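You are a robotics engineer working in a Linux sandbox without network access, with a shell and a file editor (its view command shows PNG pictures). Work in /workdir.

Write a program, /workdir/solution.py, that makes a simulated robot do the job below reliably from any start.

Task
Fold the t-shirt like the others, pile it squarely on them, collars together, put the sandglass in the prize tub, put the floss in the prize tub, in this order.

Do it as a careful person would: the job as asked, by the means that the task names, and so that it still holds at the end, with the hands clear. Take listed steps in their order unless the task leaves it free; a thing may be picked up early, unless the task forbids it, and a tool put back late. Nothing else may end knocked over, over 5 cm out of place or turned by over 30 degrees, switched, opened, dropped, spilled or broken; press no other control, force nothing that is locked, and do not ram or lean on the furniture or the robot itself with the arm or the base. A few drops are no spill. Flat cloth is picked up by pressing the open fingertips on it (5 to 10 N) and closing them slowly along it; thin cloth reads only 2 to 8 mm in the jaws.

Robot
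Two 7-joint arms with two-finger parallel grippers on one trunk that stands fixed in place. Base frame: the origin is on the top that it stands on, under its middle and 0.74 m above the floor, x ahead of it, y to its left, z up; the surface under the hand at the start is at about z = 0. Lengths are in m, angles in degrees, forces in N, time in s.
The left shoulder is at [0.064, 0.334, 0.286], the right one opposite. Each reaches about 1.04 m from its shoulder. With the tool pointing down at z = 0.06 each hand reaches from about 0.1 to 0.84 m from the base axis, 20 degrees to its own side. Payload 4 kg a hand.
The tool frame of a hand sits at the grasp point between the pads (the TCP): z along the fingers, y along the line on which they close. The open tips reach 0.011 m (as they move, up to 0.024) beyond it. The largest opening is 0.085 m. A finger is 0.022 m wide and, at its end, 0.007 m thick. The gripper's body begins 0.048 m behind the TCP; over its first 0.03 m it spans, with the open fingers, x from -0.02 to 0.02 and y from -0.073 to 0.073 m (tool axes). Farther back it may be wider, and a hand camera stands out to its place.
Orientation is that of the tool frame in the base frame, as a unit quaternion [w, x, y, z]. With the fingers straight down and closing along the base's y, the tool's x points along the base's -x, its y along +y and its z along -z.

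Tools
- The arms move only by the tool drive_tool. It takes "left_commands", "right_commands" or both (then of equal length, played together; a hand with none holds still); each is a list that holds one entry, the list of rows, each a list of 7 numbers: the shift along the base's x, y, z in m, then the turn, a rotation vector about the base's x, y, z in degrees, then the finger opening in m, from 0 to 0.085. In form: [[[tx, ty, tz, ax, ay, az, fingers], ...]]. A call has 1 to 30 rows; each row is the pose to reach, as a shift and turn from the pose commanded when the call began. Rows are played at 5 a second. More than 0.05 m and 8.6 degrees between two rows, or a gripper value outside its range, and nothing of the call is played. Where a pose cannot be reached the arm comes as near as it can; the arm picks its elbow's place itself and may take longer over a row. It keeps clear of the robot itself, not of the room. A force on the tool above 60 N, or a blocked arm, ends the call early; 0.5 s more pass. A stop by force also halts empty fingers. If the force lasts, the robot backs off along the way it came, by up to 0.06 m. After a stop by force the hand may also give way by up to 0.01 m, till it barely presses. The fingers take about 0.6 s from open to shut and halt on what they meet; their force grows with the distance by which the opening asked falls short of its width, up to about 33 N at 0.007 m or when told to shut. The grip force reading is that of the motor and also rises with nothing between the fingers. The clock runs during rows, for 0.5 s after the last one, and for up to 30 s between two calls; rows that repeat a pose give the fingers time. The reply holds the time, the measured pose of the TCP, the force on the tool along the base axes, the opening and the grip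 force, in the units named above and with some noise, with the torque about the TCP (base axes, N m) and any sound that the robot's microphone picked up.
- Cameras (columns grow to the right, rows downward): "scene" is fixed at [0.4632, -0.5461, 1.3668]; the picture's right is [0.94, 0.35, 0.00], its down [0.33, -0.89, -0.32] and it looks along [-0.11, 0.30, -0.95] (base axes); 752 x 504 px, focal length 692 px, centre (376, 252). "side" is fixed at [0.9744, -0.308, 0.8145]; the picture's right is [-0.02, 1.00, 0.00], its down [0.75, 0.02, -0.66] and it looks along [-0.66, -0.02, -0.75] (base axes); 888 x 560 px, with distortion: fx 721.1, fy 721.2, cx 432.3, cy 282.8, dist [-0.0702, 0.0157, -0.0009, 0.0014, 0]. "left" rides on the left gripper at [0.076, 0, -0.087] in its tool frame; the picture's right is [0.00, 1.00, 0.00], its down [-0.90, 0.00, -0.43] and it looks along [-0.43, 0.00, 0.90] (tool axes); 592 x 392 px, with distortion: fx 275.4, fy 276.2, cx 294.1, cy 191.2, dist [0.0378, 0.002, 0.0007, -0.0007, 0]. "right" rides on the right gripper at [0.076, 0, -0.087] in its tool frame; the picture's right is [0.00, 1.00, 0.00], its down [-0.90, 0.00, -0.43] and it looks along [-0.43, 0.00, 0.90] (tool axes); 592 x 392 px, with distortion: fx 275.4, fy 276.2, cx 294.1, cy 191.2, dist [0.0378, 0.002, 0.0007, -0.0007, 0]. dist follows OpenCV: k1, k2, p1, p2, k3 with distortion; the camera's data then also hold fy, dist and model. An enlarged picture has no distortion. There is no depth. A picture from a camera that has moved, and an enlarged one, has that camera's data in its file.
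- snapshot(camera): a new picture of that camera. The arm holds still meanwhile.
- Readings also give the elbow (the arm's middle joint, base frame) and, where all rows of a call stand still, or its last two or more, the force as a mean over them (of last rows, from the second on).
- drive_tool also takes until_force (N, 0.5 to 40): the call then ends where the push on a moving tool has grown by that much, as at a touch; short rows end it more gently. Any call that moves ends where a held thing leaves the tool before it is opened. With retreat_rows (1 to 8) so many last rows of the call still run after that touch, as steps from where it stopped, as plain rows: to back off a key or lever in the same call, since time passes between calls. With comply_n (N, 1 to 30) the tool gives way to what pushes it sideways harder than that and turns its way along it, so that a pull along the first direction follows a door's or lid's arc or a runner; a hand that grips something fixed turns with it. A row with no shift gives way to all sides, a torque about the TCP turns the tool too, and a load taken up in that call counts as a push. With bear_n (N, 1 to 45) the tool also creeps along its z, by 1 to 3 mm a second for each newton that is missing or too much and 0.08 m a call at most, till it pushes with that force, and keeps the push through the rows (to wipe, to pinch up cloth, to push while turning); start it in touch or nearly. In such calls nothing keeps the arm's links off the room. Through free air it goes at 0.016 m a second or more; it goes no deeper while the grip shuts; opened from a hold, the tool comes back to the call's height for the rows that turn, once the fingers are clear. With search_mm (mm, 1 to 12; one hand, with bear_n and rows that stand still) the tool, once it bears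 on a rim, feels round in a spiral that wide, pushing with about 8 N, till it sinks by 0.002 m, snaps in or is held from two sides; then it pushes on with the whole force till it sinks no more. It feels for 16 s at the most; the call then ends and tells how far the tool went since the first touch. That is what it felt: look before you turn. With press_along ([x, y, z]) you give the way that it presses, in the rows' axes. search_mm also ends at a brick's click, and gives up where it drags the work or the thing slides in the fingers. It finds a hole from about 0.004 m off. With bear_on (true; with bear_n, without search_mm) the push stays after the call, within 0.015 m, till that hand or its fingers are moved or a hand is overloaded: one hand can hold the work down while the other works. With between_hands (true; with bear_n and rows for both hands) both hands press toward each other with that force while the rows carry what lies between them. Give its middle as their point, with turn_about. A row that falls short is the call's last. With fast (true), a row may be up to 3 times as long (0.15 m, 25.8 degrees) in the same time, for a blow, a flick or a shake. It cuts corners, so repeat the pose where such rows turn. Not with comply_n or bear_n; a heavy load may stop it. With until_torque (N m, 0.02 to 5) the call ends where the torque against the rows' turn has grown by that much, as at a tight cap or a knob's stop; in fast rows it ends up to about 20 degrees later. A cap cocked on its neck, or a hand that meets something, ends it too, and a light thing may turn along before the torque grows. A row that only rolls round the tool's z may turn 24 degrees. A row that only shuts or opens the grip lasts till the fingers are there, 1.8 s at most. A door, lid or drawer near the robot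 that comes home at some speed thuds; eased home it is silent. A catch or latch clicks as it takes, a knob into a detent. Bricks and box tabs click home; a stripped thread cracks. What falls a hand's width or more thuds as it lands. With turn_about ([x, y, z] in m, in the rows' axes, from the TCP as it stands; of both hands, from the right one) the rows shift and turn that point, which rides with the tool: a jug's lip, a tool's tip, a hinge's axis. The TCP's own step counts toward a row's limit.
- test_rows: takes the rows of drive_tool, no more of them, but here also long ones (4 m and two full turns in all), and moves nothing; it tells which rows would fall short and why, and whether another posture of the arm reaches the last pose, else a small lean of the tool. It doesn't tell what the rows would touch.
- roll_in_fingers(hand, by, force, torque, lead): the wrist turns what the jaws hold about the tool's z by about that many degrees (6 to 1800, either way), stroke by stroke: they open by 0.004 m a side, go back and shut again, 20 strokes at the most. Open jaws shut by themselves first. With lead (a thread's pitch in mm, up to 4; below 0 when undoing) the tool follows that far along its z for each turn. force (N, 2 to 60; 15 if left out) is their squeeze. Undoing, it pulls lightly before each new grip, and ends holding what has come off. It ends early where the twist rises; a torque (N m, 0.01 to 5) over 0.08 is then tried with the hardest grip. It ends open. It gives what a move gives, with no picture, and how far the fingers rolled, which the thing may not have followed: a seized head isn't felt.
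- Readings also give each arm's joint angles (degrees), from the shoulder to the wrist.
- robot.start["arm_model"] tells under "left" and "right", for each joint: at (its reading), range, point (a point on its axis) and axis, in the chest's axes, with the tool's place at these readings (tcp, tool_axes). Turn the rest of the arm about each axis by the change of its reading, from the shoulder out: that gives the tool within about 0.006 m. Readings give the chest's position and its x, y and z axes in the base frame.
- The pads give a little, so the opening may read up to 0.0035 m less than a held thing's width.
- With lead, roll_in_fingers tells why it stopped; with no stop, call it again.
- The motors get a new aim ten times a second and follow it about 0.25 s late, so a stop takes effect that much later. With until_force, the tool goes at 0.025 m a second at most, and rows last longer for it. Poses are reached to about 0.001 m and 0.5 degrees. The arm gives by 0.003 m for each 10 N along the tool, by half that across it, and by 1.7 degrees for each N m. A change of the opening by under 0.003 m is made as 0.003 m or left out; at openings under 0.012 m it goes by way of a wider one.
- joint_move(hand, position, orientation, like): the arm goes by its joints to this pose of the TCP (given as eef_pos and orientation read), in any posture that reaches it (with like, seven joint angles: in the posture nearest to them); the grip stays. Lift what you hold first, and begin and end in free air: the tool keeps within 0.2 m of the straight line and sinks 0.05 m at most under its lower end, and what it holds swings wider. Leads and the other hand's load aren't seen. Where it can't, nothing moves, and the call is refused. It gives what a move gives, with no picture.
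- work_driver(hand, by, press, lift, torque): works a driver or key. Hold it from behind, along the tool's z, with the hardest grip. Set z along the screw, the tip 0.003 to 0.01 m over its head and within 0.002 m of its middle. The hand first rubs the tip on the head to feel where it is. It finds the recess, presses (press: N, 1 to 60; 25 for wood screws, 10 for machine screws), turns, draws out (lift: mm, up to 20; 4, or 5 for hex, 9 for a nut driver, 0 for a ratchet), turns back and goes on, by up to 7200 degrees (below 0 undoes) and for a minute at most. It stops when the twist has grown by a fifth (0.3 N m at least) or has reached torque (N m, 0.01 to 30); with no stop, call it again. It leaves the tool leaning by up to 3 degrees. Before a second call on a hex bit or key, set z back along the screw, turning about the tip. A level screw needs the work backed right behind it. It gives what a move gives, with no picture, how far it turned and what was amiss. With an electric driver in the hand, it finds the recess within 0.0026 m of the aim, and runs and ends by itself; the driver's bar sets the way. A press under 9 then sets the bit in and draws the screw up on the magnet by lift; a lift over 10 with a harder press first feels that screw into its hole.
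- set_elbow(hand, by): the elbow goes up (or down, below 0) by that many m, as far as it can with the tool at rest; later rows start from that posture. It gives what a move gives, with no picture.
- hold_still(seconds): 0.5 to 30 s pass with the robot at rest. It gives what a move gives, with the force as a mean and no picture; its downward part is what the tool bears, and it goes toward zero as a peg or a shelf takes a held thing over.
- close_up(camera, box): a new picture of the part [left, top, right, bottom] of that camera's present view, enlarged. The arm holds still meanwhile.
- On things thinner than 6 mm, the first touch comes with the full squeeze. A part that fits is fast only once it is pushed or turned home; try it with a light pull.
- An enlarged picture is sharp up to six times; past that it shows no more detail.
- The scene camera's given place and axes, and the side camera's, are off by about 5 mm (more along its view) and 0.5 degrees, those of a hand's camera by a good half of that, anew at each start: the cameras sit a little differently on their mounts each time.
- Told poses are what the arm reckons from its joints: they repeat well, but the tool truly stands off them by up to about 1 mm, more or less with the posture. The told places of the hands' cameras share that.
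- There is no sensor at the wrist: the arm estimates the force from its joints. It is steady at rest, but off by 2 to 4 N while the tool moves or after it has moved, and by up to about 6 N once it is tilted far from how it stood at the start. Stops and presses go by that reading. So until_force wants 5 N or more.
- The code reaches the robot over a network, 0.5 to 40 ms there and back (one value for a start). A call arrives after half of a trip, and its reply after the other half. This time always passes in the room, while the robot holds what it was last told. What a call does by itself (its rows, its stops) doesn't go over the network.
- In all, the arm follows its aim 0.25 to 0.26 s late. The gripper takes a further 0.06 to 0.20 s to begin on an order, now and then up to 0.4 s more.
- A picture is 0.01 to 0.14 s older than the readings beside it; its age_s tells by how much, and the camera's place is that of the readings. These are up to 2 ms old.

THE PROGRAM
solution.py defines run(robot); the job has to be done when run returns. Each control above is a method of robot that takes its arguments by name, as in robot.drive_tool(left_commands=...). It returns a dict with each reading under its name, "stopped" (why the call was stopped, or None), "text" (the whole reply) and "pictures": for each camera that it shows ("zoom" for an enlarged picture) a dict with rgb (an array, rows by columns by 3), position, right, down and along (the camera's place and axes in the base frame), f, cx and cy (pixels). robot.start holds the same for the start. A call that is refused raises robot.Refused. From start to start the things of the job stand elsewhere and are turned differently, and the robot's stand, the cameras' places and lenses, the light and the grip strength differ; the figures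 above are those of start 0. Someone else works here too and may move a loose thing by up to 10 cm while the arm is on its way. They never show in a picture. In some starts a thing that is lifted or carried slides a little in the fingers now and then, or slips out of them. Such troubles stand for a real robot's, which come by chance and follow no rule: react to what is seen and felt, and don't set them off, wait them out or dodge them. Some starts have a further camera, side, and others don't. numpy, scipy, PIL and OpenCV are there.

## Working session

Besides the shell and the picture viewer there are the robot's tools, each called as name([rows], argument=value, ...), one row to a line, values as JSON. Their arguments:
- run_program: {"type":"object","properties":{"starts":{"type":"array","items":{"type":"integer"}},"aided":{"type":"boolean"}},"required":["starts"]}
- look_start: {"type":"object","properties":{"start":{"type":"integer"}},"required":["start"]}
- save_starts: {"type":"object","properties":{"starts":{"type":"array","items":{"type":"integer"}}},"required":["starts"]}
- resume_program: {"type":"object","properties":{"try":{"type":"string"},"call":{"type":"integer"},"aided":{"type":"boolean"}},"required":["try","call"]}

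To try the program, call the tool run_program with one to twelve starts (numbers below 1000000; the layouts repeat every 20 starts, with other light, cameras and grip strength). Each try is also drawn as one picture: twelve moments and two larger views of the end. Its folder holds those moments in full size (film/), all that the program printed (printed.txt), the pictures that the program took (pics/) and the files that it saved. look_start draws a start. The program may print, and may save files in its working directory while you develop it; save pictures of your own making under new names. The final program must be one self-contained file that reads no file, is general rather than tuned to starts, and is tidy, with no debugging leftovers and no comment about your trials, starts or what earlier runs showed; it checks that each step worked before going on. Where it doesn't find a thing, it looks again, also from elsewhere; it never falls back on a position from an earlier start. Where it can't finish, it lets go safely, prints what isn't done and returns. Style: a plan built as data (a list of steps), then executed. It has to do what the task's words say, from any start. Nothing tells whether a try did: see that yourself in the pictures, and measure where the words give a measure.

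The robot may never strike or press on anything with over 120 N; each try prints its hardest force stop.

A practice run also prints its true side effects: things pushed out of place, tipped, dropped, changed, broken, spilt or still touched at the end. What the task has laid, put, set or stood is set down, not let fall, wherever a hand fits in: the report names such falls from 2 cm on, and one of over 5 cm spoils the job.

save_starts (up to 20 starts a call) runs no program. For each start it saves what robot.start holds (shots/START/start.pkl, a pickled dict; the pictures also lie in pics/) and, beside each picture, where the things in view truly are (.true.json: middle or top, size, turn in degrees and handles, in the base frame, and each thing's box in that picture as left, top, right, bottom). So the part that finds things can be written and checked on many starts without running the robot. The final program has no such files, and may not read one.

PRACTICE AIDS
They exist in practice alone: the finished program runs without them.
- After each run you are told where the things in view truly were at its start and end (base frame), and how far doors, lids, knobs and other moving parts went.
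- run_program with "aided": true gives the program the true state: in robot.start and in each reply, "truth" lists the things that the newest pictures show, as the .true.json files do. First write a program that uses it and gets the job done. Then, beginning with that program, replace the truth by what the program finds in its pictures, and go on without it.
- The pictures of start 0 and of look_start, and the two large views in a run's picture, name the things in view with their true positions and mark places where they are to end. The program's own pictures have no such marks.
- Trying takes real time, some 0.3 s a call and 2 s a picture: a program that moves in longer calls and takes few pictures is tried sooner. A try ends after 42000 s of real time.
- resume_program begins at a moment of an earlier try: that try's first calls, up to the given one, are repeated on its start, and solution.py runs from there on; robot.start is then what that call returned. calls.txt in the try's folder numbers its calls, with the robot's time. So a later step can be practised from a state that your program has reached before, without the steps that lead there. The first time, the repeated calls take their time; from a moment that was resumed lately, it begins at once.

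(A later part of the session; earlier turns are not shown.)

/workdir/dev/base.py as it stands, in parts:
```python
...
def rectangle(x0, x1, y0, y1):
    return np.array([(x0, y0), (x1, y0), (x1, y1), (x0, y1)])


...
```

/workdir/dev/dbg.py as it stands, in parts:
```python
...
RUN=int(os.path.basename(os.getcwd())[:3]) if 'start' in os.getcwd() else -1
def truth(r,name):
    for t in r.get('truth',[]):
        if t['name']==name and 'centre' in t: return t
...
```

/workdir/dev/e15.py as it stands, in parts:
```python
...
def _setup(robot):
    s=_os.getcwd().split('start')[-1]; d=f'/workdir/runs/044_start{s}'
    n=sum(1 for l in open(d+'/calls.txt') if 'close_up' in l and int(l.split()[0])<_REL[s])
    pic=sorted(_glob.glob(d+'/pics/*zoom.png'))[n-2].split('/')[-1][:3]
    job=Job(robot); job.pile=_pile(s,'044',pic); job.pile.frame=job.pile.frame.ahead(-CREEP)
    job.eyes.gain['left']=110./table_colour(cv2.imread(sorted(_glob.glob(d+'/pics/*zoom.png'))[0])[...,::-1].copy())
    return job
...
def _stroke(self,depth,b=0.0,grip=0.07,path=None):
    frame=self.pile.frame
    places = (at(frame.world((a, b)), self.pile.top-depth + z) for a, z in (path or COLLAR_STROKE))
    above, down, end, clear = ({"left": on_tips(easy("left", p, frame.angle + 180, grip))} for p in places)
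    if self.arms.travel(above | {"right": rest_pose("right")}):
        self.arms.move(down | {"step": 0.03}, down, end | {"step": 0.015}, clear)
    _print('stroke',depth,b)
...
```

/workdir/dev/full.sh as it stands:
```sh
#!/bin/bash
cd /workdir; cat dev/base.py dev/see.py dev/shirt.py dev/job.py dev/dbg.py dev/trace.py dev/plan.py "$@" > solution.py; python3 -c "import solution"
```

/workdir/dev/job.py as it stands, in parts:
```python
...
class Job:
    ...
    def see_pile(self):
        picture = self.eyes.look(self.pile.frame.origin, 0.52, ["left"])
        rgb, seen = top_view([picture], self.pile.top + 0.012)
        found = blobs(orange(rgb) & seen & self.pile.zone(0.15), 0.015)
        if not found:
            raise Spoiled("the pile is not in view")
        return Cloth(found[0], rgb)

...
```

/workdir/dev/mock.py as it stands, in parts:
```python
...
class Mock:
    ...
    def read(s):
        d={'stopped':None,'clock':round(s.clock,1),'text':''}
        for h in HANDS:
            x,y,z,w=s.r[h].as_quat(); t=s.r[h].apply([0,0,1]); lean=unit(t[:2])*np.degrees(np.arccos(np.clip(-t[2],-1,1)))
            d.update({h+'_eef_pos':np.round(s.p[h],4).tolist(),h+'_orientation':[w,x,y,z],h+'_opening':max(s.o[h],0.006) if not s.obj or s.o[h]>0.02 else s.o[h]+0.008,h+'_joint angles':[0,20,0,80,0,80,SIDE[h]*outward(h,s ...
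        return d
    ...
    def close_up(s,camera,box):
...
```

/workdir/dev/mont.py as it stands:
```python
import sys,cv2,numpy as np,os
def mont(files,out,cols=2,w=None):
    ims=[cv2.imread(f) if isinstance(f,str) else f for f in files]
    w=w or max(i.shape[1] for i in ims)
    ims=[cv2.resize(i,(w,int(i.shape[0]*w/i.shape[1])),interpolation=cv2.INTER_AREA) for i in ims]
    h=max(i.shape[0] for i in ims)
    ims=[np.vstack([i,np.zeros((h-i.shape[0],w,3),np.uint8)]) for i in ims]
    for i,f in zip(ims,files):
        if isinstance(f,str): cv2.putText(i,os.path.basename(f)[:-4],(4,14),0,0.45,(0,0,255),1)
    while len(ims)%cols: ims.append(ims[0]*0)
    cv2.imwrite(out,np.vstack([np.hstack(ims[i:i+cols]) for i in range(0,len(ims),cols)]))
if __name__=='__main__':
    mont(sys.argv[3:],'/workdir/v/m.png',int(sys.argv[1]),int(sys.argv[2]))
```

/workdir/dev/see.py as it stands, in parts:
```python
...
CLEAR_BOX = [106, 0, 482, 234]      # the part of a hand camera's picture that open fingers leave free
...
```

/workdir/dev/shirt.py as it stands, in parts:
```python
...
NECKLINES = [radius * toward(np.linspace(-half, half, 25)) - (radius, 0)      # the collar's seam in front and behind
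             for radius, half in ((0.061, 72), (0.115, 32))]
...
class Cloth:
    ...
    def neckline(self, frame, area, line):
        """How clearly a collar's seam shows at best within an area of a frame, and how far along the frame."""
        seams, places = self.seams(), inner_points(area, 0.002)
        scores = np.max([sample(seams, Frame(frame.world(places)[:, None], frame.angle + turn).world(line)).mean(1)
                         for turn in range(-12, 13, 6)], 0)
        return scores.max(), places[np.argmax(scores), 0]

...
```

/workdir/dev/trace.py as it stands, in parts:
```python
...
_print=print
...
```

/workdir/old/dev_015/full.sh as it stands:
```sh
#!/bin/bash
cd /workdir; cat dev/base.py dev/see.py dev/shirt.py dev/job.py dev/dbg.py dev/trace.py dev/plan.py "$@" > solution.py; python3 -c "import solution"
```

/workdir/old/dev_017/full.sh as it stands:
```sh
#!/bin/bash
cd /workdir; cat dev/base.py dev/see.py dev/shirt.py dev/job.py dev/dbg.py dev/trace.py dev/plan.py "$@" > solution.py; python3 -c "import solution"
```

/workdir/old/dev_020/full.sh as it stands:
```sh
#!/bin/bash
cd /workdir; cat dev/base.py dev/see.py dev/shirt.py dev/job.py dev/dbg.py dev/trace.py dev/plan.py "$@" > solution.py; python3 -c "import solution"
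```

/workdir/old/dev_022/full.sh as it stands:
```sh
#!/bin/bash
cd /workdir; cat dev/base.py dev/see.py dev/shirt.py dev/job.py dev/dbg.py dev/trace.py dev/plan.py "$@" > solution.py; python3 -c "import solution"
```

resume_program(try="044_start297", call=178)

```text
start 297: the program ran to its end; ended at 352 s after 17 calls; force stops 0; side effects: none; picture: runs/046_start297/film.png
truly, at the start (base frame, m): orange t-shirt middle [0.47, 0.067, 0.035], its own corners (two of the hem, then the upper outer ends) [[0.463, 0.023, 0.001], [0.443, 0.073, 0.002], [0.461, 0.183, 0.001], [0.528, 0.027, 0.001]], the middle of its top edge [0.471, 0.097, 0.056], 18% lying open; sandglass middle [0.609, -0.221, 0.041], turned 104.0 degrees; prize tub top [0.435, -0.248, 0.006], turned 74.0 degrees; floss middle [0.594, -0.161, 0.027], turned 104.0 degrees; prize tub middle [0.435, -0.248, 0.019], turned 74.0 degrees; white gift tray middle [0.601, -0.188, 0.006], turned 104.0 degrees
truly, at the end (base frame, m): orange t-shirt middle [0.484, 0.513, 0.065], its own corners (two of the hem, then the upper outer ends) [[0.408, 0.464, 0.062], [0.399, 0.528, 0.059], [0.487, 0.572, 0.06], [0.457, 0.539, 0.075]], the middle of its top edge [0.366, 0.493, 0.041], 28% lying open; sandglass middle [0.609, -0.221, 0.041], turned 104.0 degrees; prize tub top [0.435, -0.248, 0.006], turned 74.0 degrees; floss middle [0.594, -0.161, 0.027], turned 104.0 degrees; prize tub middle [0.435, -0.248, 0.019], turned 74.0 degrees; white gift tray middle [0.601, -0.188, 0.006], turned 104.0 degrees; folded orange t-shirt middle [0.488, 0.513, 0.041], turned 108.0 degrees; folded orange t-shirt middle [0.49, 0.506, 0.02], turned 105.0 degrees; white pile board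 middle [0.498, 0.512, 0.005], turned 105.0 degrees
neck 0.77 -0.046 a -0.115 0.109 tooth 0.033 -0.007
stroke -0.008 0.0
neck 0.77 -0.046 a -0.115 0.109 tooth 0.033 -0.007
stroke 0.0 0.0
neck 0.63 -0.068 a -0.131 0.107 tooth 0.005 -0.004
```

```bash
cd /workdir; cat dev/crop.py; python3 dev/crop.py 3 560 runs/045_start287/pics/*zoom.png runs/046_start297/pics/*zoom.png; ls runs/045_start287/pics runs/046_start297/pics
```

```text
import cv2,glob,sys,numpy as np
sys.path.insert(0,'/workdir/dev')
from mont import mont
ims=[]
for f in sys.argv[3:]:
    im=cv2.imread(f)
    m=(im[...,2].astype(int)-im[...,0]>60); ys,xs=np.nonzero(m); cy,cx=int(ys.mean()),int(xs.mean()); r=int(np.sqrt(m.sum())*0.8)
    im=cv2.copyMakeBorder(im,300,300,300,300,0); im=cv2.resize(im[cy+300-r:cy+300+r,cx+300-r:cx+300+r],(640,640),interpolation=cv2.INTER_CUBIC)
    cv2.putText(im,f.replace('runs/','').replace('pics/',''),(5,25),0,0.8,(0,0,255),2); ims.append(im)
mont(ims,'/workdir/v/m.png',int(sys.argv[1]),int(sys.argv[2]))
runs/045_start287/pics:
153_zoom.json
153_zoom.png
160_zoom.json
160_zoom.png
167_zoom.json
167_zoom.png

runs/046_start297/pics:
216_zoom.json
216_zoom.png
224_zoom.json
224_zoom.png
230_zoom.json
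230_zoom.png
```

View /workdir/v/m.png

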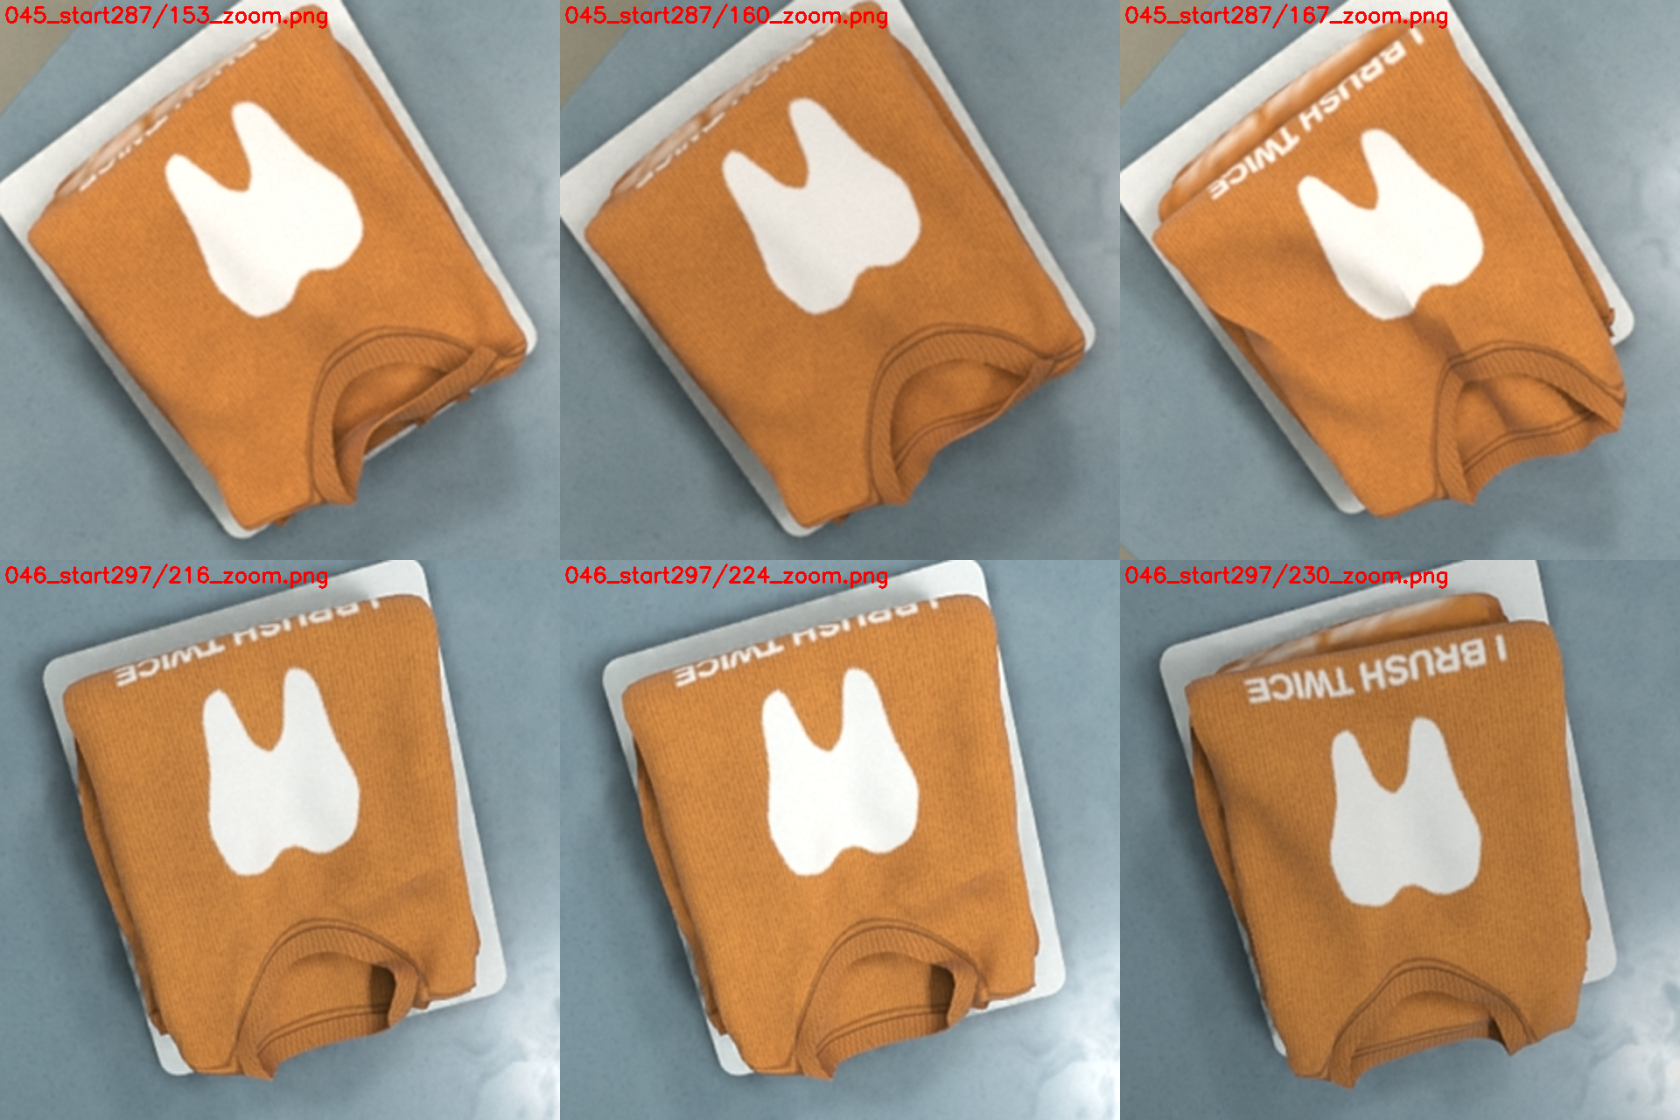

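```bash
cd /workdir; cat > dev/e16.py <<'EOF'
exec(open('/workdir/dev/e15.py').read().split('#RUN')[0])
def run(robot):
    job=_setup(robot)
    job.see_pile()
    for d in np.arange(-0.008,0.021,0.003):
        _stroke(job,round(d,3)); c=job.see_pile()
        if c.neckline(job.pile.frame,rectangle(-0.07,0.03,-0.04,0.04),NECKLINES[0])[1]<-0.035: break
EOF
dev/full.sh dev/e16.py
```

```text
(no output)
```

resume_program(try="044_start284", call=121)

```text
start 284: the program ran to its end; ended at 250 s after 29 calls; force stops 0; side effects: none; picture: runs/047_start284/film.png
truly, at the start (base frame, m): orange t-shirt middle [0.423, -0.111, 0.032], its own corners (two of the hem, then the upper outer ends) [[0.344, -0.115, 0.001], [0.416, -0.107, 0.001], [0.472, -0.209, 0.001], [0.368, -0.034, 0.001]], the middle of its top edge [0.507, -0.133, 0.005], 20% lying open; sandglass middle [0.582, -0.39, 0.041], turned -132.0 degrees; prize tub top [0.38, -0.437, 0.006], turned 104.0 degrees; floss middle [0.541, -0.436, 0.027], turned -132.0 degrees; prize tub middle [0.38, -0.437, 0.019], turned 104.0 degrees; white gift tray middle [0.559, -0.415, 0.006], turned -132.0 degrees
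truly, at the end (base frame, m): orange t-shirt middle [0.448, 0.33, 0.065], its own corners (two of the hem, then the upper outer ends) [[0.344, 0.306, 0.06], [0.362, 0.355, 0.061], [0.454, 0.363, 0.062], [0.449, 0.302, 0.06]], the middle of its top edge [0.344, 0.352, 0.056], 26% lying open; sandglass middle [0.582, -0.39, 0.041], turned -132.0 degrees; prize tub top [0.38, -0.437, 0.006], turned 104.0 degrees; floss middle [0.541, -0.436, 0.027], turned -132.0 degrees; prize tub middle [0.38, -0.437, 0.019], turned 104.0 degrees; white gift tray middle [0.559, -0.415, 0.006], turned -132.0 degrees; folded orange t-shirt middle [0.43, 0.328, 0.041], turned 80.0 degrees; folded orange t-shirt middle [0.432, 0.329, 0.02], turned 78.0 degrees; white pile board middle [0.436, 0.323, 0.005], turned 79.0 degrees
neck 0.97 -0.034 a -0.103 0.124 tooth 0.044 0.006
stroke -0.008 0.0
neck 0.99 -0.034 a -0.103 0.124 tooth 0.044 0.006
stroke -0.005 0.0
neck 1.00 -0.034 a -0.103 0.124 tooth 0.044 0.006
stroke -0.002 0.0
neck 1.00 -0.034 a -0.103 0.124 tooth 0.045 0.006
stroke 0.001 0.0
neck 0.97 -0.036 a -0.102 0.124 tooth 0.044 0.006
```

resume_program(try="044_start296", call=113)

```text
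start 296: the program ran to its end; ended at 216 s after 10 calls; force stops 0; side effects: none; picture: runs/048_start296/film.png
truly, at the start (base frame, m): orange t-shirt middle [0.423, -0.011, 0.032], its own corners (two of the hem, then the upper outer ends) [[0.344, -0.015, 0.001], [0.416, -0.007, 0.001], [0.472, -0.109, 0.001], [0.368, 0.066, 0.001]], the middle of its top edge [0.507, -0.033, 0.005], 20% lying open; sandglass middle [0.585, -0.325, 0.041], turned -98.0 degrees; prize tub top [0.405, -0.319, 0.006], turned 55.0 degrees; floss middle [0.575, -0.386, 0.027], turned -98.0 degrees; white gift tray middle [0.58, -0.358, 0.006], turned -98.0 degrees; prize tub middle [0.405, -0.319, 0.019], turned 55.0 degrees
truly, at the end (base frame, m): orange t-shirt middle [0.437, 0.384, 0.065], its own corners (two of the hem, then the upper outer ends) [[0.337, 0.356, 0.065], [0.352, 0.416, 0.065], [0.431, 0.405, 0.067], [0.443, 0.356, 0.061]], the middle of its top edge [0.369, 0.39, 0.081], 25% lying open; sandglass middle [0.585, -0.325, 0.041], turned -98.0 degrees; prize tub top [0.405, -0.319, 0.006], turned 55.0 degrees; floss middle [0.575, -0.386, 0.027], turned -98.0 degrees; prize tub middle [0.405, -0.319, 0.019], turned 55.0 degrees; white gift tray middle [0.58, -0.358, 0.006], turned -98.0 degrees; folded orange t-shirt middle [0.407, 0.384, 0.041], turned 87.0 degrees; folded orange t-shirt middle [0.409, 0.384, 0.02], turned 84.0 degrees; white pile board middle [0.422, 0.379, 0.005], turned 85.0 degrees
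neck 0.99 -0.040 a -0.110 0.124 tooth 0.047 0.006
stroke -0.008 0.0
neck 0.96 -0.042 a -0.110 0.124 tooth 0.047 0.006
```

resume_program(try="044_start290", call=150)

```text
start 290: the program ran to its end; ended at 347 s after 66 calls; force stops 0; side effects: none; picture: runs/049_start290/film.png
truly, at the start (base frame, m): orange t-shirt middle [0.47, -0.033, 0.035], its own corners (two of the hem, then the upper outer ends) [[0.463, -0.077, 0.001], [0.443, -0.027, 0.002], [0.461, 0.083, 0.001], [0.528, -0.073, 0.001]], the middle of its top edge [0.471, -0.003, 0.056], 18% lying open; sandglass middle [0.63, -0.298, 0.041], turned 146.0 degrees; prize tub top [0.425, -0.341, 0.006], turned 104.0 degrees; floss middle [0.579, -0.263, 0.027], turned 146.0 degrees; prize tub middle [0.425, -0.341, 0.019], turned 104.0 degrees; white gift tray middle [0.602, -0.279, 0.006], turned 146.0 degrees
truly, at the end (base frame, m): orange t-shirt middle [0.496, 0.365, 0.064], its own corners (two of the hem, then the upper outer ends) [[0.39, 0.355, 0.061], [0.423, 0.444, 0.058], [0.459, 0.373, 0.07], [0.474, 0.314, 0.061]], the middle of its top edge [0.393, 0.4, 0.053], 28% lying open; sandglass middle [0.63, -0.298, 0.041], turned 146.0 degrees; prize tub top [0.425, -0.341, 0.006], turned 104.0 degrees; floss middle [0.579, -0.263, 0.027], turned 146.0 degrees; prize tub middle [0.425, -0.341, 0.019], turned 104.0 degrees; white gift tray middle [0.602, -0.279, 0.006], turned 146.0 degrees; folded orange t-shirt middle [0.476, 0.373, 0.041], turned 65.0 degrees; folded orange t-shirt middle [0.478, 0.364, 0.02], turned 63.0 degrees; white pile board middle [0.484, 0.365, 0.005], turned 65.0 degrees
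neck 0.98 -0.030 a -0.107 0.120 tooth 0.051 0.020
stroke -0.008 0.0
neck 0.98 -0.030 a -0.107 0.120 tooth 0.051 0.019
stroke -0.005 0.0
neck 0.96 -0.030 a -0.107 0.120 tooth 0.051 0.020
stroke -0.002 0.0
neck 0.99 -0.030 a -0.107 0.120 tooth 0.051 0.020
stroke 0.001 0.0
neck 0.95 -0.030 a -0.107 0.120 tooth 0.051 0.019
stroke 0.004 0.0
neck 0.96 -0.032 a -0.107 0.120 tooth 0.051 0.020
stroke 0.007 0.0
neck 0.97 -0.030 a -0.107 0.120 tooth 0.051 0.019
stroke 0.01 0.0
neck 0.95 -0.032 a -0.107 0.120 tooth 0.051 0.020
stroke 0.013 0.0
neck 0.93 -0.032 a -0.106 0.120 tooth 0.051 0.020
stroke 0.016 0.0
neck 0.96 -0.032 a -0.107 0.120 tooth 0.051 0.020
stroke 0.019 0.0
neck 0.89 -0.032 a -0.107 0.120 tooth 0.051 0.020
```

```bash
cd /workdir; python3 dev/crop.py 5 400 runs/047_start284/pics/*zoom.png runs/048_start296/pics/*zoom.png $(ls runs/049_start290/pics/*zoom.png | sed -n '1p;2p;4p;6p;8p;9p;10p;11p')
```

```text
(no output)
```

View /workdir/v/m.png

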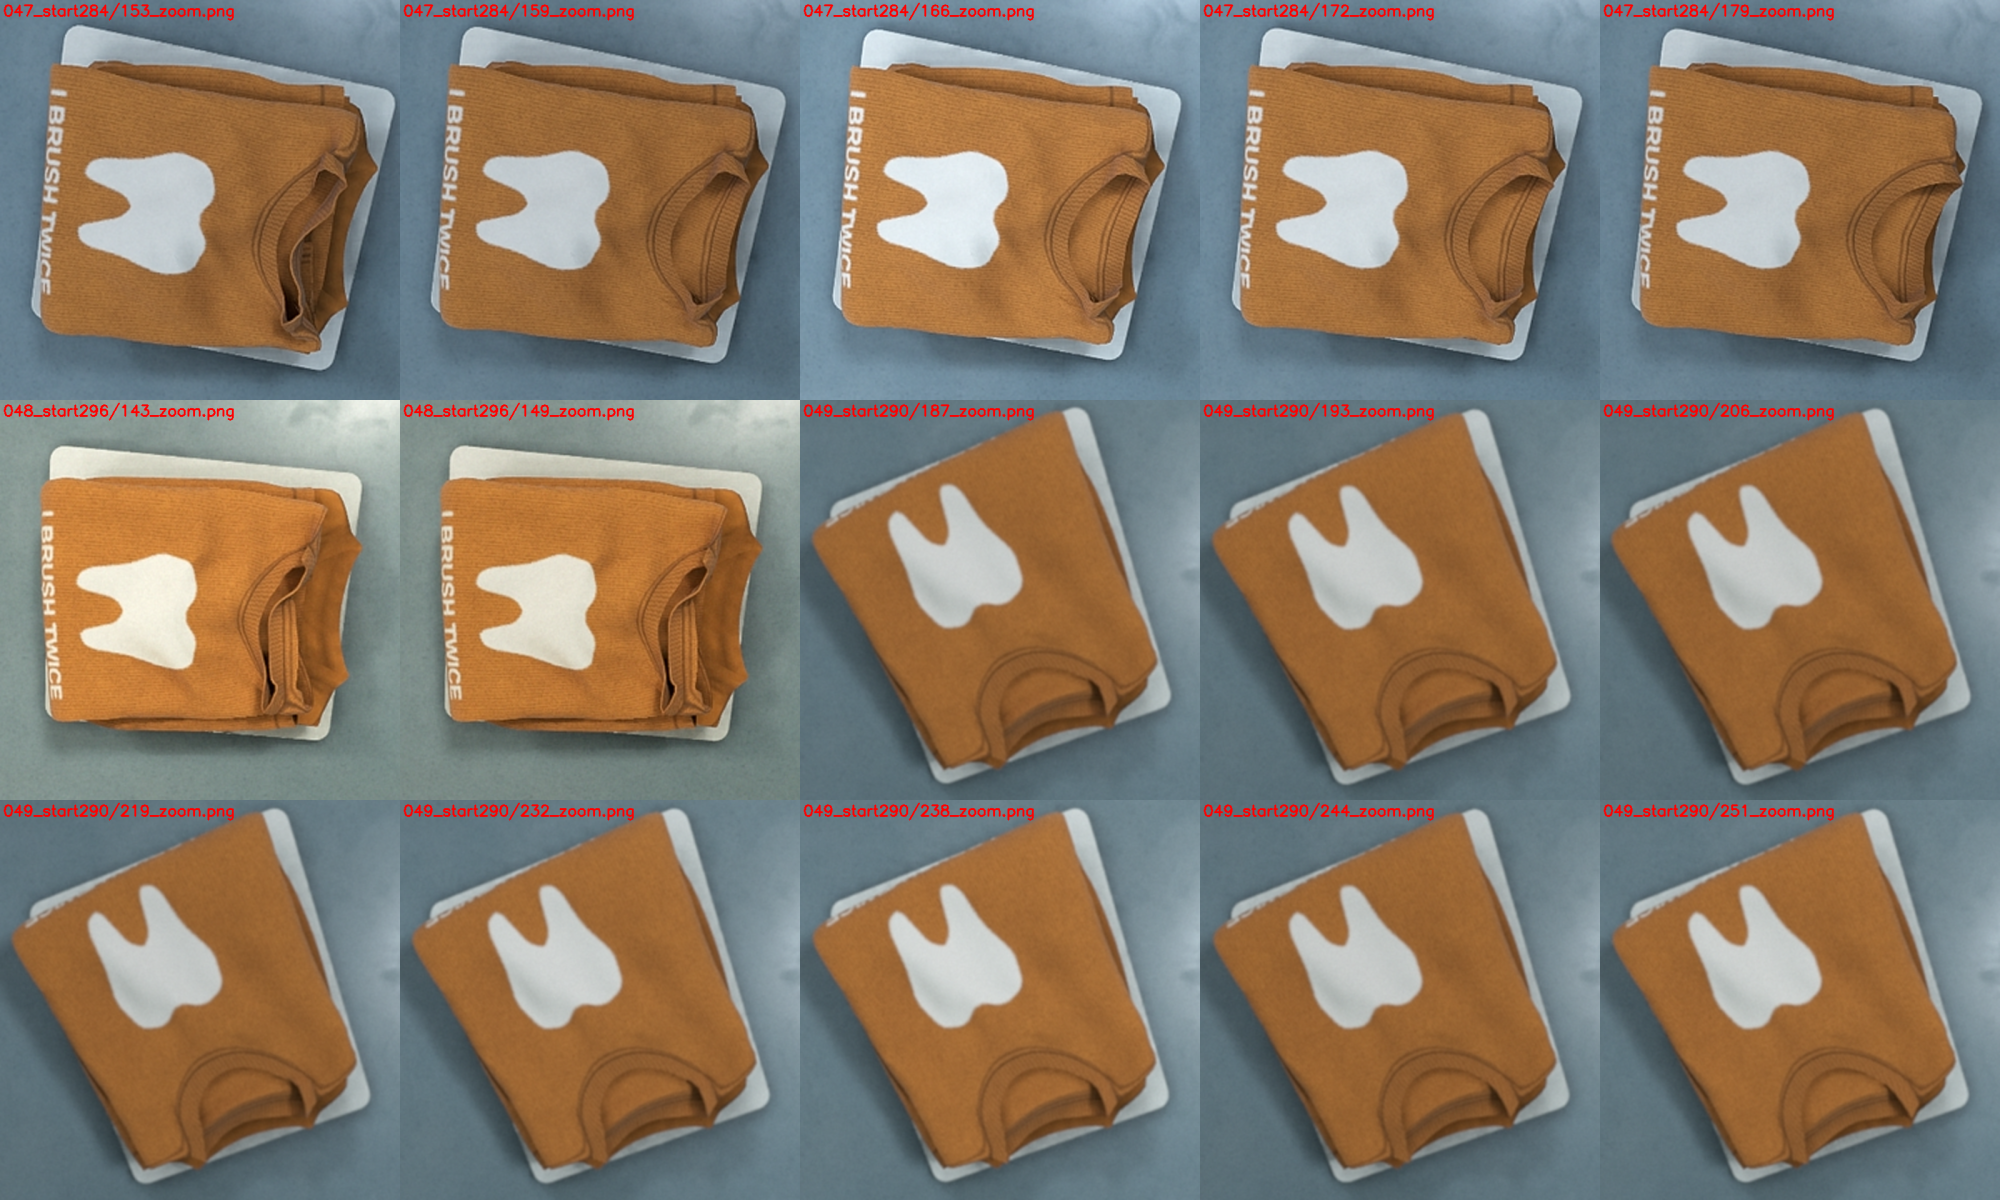

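```bash
cd /workdir; cat > dev/e16.py <<'EOF'
exec(open('/workdir/dev/e15.py').read().split('#RUN')[0])
def run(robot):
    job=_setup(robot)
    job.see_pile()
    for d in np.arange(-0.008,0.011,0.003):
        _stroke(job,round(d,3)); c=job.see_pile()
        t=truth(robot.close_up(camera='left',box=CLEAR_BOX),'orange t-shirt') if d<-0.007 else None
        if t: _print(t)
        if c.neckline(job.pile.frame,rectangle(-0.07,0.03,-0.04,0.04),NECKLINES[0])[1]<-0.055: break
EOF
dev/full.sh dev/e16.py
```

```text
(no output)
```

resume_program(try="044_start296", call=113, aided=true)

```text
start 296: the program ran to its end; ended at 266 s after 47 calls; force stops 0; side effects: none; picture: runs/050_start296/film.png
truly, at the start (base frame, m): orange t-shirt middle [0.423, -0.011, 0.032], its own corners (two of the hem, then the upper outer ends) [[0.344, -0.015, 0.001], [0.416, -0.007, 0.001], [0.472, -0.109, 0.001], [0.368, 0.066, 0.001]], the middle of its top edge [0.507, -0.033, 0.005], 20% lying open; sandglass middle [0.585, -0.325, 0.041], turned -98.0 degrees; prize tub top [0.405, -0.319, 0.006], turned 55.0 degrees; floss middle [0.575, -0.386, 0.027], turned -98.0 degrees; white gift tray middle [0.58, -0.358, 0.006], turned -98.0 degrees; prize tub middle [0.405, -0.319, 0.019], turned 55.0 degrees
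truly, at the end (base frame, m): orange t-shirt middle [0.437, 0.384, 0.064], its own corners (two of the hem, then the upper outer ends) [[0.337, 0.355, 0.06], [0.352, 0.416, 0.064], [0.431, 0.405, 0.067], [0.443, 0.356, 0.061]], the middle of its top edge [0.329, 0.396, 0.053], 26% lying open; sandglass middle [0.585, -0.325, 0.041], turned -98.0 degrees; prize tub top [0.405, -0.319, 0.006], turned 55.0 degrees; floss middle [0.575, -0.386, 0.027], turned -98.0 degrees; prize tub middle [0.405, -0.319, 0.019], turned 55.0 degrees; white gift tray middle [0.58, -0.358, 0.006], turned -98.0 degrees; folded orange t-shirt middle [0.407, 0.384, 0.041], turned 87.0 degrees; folded orange t-shirt middle [0.409, 0.384, 0.02], turned 84.0 degrees; white pile board middle [0.422, 0.379, 0.005], turned 85.0 degrees
neck 0.98 -0.044 a -0.110 0.124 tooth 0.047 0.006
stroke -0.008 0.0
neck 0.99 -0.044 a -0.110 0.124 tooth 0.047 0.006
{'name': 'orange t-shirt', 'centre': [0.437, 0.384, 0.065], 'corners': [[0.533, 0.468, 0.066], [0.344, 0.474, 0.065], [0.338, 0.302, 0.063], [0.533, 0.301, 0.063]], 'top_z': 0.096, 'own_corners': [[0.337, 0.356, 0.065], [0.352, 0.416, 0.065], [0.431, 0.405, 0.067], [0.443, 0.356, 0.061]], 'lies_open': 0.25, 'neck': [0.369, 0.39, 0.081]}
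stroke -0.005 0.0
neck 0.95 -0.044 a -0.110 0.124 tooth 0.047 0.006
stroke -0.002 0.0
neck 0.94 -0.030 a -0.110 0.124 tooth 0.047 0.006
stroke 0.001 0.0
neck 0.93 -0.030 a -0.110 0.124 tooth 0.047 0.006
stroke 0.004 0.0
neck 0.90 -0.032 a -0.111 0.123 tooth 0.046 0.006
stroke 0.007 0.0
neck 0.91 -0.032 a -0.110 0.124 tooth 0.047 0.006
stroke 0.01 0.0
neck 0.85 -0.034 a -0.110 0.124 tooth 0.046 0.006
```

resume_program(try="044_start297", call=178, aided=true)

```text
start 297: the program ran to its end; ended at 359 s after 24 calls; force stops 0; side effects: none; picture: runs/051_start297/film.png
truly, at the start (base frame, m): orange t-shirt middle [0.47, 0.067, 0.035], its own corners (two of the hem, then the upper outer ends) [[0.463, 0.023, 0.001], [0.443, 0.073, 0.002], [0.461, 0.183, 0.001], [0.528, 0.027, 0.001]], the middle of its top edge [0.471, 0.097, 0.056], 18% lying open; sandglass middle [0.609, -0.221, 0.041], turned 104.0 degrees; prize tub top [0.435, -0.248, 0.006], turned 74.0 degrees; floss middle [0.594, -0.161, 0.027], turned 104.0 degrees; prize tub middle [0.435, -0.248, 0.019], turned 74.0 degrees; white gift tray middle [0.601, -0.188, 0.006], turned 104.0 degrees
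truly, at the end (base frame, m): orange t-shirt middle [0.494, 0.515, 0.064], its own corners (two of the hem, then the upper outer ends) [[0.411, 0.461, 0.061], [0.399, 0.528, 0.059], [0.489, 0.573, 0.06], [0.463, 0.539, 0.072]], the middle of its top edge [0.383, 0.488, 0.053], 27% lying open; sandglass middle [0.609, -0.221, 0.041], turned 104.0 degrees; prize tub top [0.435, -0.248, 0.006], turned 74.0 degrees; floss middle [0.594, -0.161, 0.027], turned 104.0 degrees; prize tub middle [0.435, -0.248, 0.019], turned 74.0 degrees; white gift tray middle [0.601, -0.188, 0.006], turned 104.0 degrees; folded orange t-shirt middle [0.488, 0.513, 0.041], turned 108.0 degrees; folded orange t-shirt middle [0.49, 0.506, 0.02], turned 105.0 degrees; white pile board middle [0.498, 0.512, 0.005], turned 105.0 degrees
neck 0.76 -0.046 a -0.115 0.109 tooth 0.033 -0.007
stroke -0.008 0.0
neck 0.76 -0.046 a -0.115 0.109 tooth 0.033 -0.007
{'name': 'orange t-shirt', 'centre': [0.494, 0.516, 0.065], 'corners': [[0.565, 0.624, 0.058], [0.374, 0.56, 0.08], [0.416, 0.405, 0.058], [0.606, 0.443, 0.059]], 'top_z': 0.09, 'own_corners': [[0.411, 0.461, 0.061], [0.399, 0.528, 0.059], [0.489, 0.573, 0.06], [0.463, 0.539, 0.072]], 'lies_open': 0.27, 'neck': [0.382, 0.488, 0.057]}
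stroke -0.005 0.0
neck 0.76 -0.046 a -0.115 0.109 tooth 0.033 -0.007
stroke -0.002 0.0
neck 0.74 -0.058 a -0.115 0.109 tooth 0.033 -0.007
```

resume_program(try="044_start287", call=124, aided=true)

```text
start 287: the program ran to its end; ended at 231 s after 23 calls; force stops 0; side effects: none; picture: runs/052_start287/film.png
truly, at the start (base frame, m): orange t-shirt middle [0.42, -0.033, 0.035], its own corners (two of the hem, then the upper outer ends) [[0.413, -0.077, 0.001], [0.393, -0.027, 0.002], [0.411, 0.083, 0.001], [0.478, -0.073, 0.001]], the middle of its top edge [0.421, -0.003, 0.056], 18% lying open; sandglass middle [0.539, -0.237, 0.041], turned -90.0 degrees; prize tub top [0.397, -0.289, 0.006], turned 73.0 degrees; floss middle [0.538, -0.299, 0.027], turned -90.0 degrees
truly, at the end (base frame, m): orange t-shirt middle [0.496, 0.399, 0.065], its own corners (two of the hem, then the upper outer ends) [[0.396, 0.399, 0.068], [0.405, 0.451, 0.059], [0.506, 0.444, 0.061], [0.499, 0.355, 0.06]], the middle of its top edge [0.371, 0.414, 0.065], 27% lying open; sandglass middle [0.539, -0.237, 0.041], turned -90.0 degrees; prize tub top [0.397, -0.289, 0.006], turned 73.0 degrees; floss middle [0.538, -0.299, 0.027], turned -90.0 degrees; prize tub middle [0.397, -0.289, 0.019], turned 73.0 degrees; white gift tray middle [0.539, -0.271, 0.006], turned -90.0 degrees; folded orange t-shirt middle [0.5, 0.402, 0.041], turned 80.0 degrees; folded orange t-shirt middle [0.502, 0.403, 0.02], turned 78.0 degrees; white pile board middle [0.511, 0.396, 0.005], turned 79.0 degrees; locker six door middle [0.194, 0.778, 0.367], turned to 0.0 degrees (shut 0.0, open 88.0)
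truly, parts that move: locker six door turns from 0 (shut) to 88 (open) degrees: 0 at the start, 0 to 0 on the way, 0 at the end; lab mailer left inner wall turns from 90 (shut) to 0 (open) degrees: 0 at the start, 0 to 0 on the way, 0 at the end
neck 0.88 -0.048 a -0.114 0.110 tooth 0.035 -0.017
stroke -0.008 0.0
neck 0.84 -0.048 a -0.114 0.110 tooth 0.035 -0.017
{'name': 'orange t-shirt', 'centre': [0.501, 0.398, 0.065], 'corners': [[0.424, 0.503, 0.076], [0.388, 0.336, 0.062], [0.578, 0.295, 0.067], [0.607, 0.474, 0.066]], 'top_z': 0.095, 'own_corners': [[0.398, 0.398, 0.073], [0.407, 0.452, 0.067], [0.507, 0.444, 0.061], [0.503, 0.355, 0.06]], 'lies_open': 0.26, 'neck': [0.416, 0.407, 0.087]}
stroke -0.005 0.0
neck 0.92 -0.048 a -0.112 0.110 tooth 0.035 -0.017
stroke -0.002 0.0
neck 0.86 -0.058 a -0.135 0.111 tooth 0.023 -0.015
```

```bash
cd /workdir; python3 dev/crop.py 6 330 $(for d in runs/050_* runs/051_* runs/052_*; do ls $d/pics/*zoom.png | tail -n +3; done)
```

```text
(no output)
```

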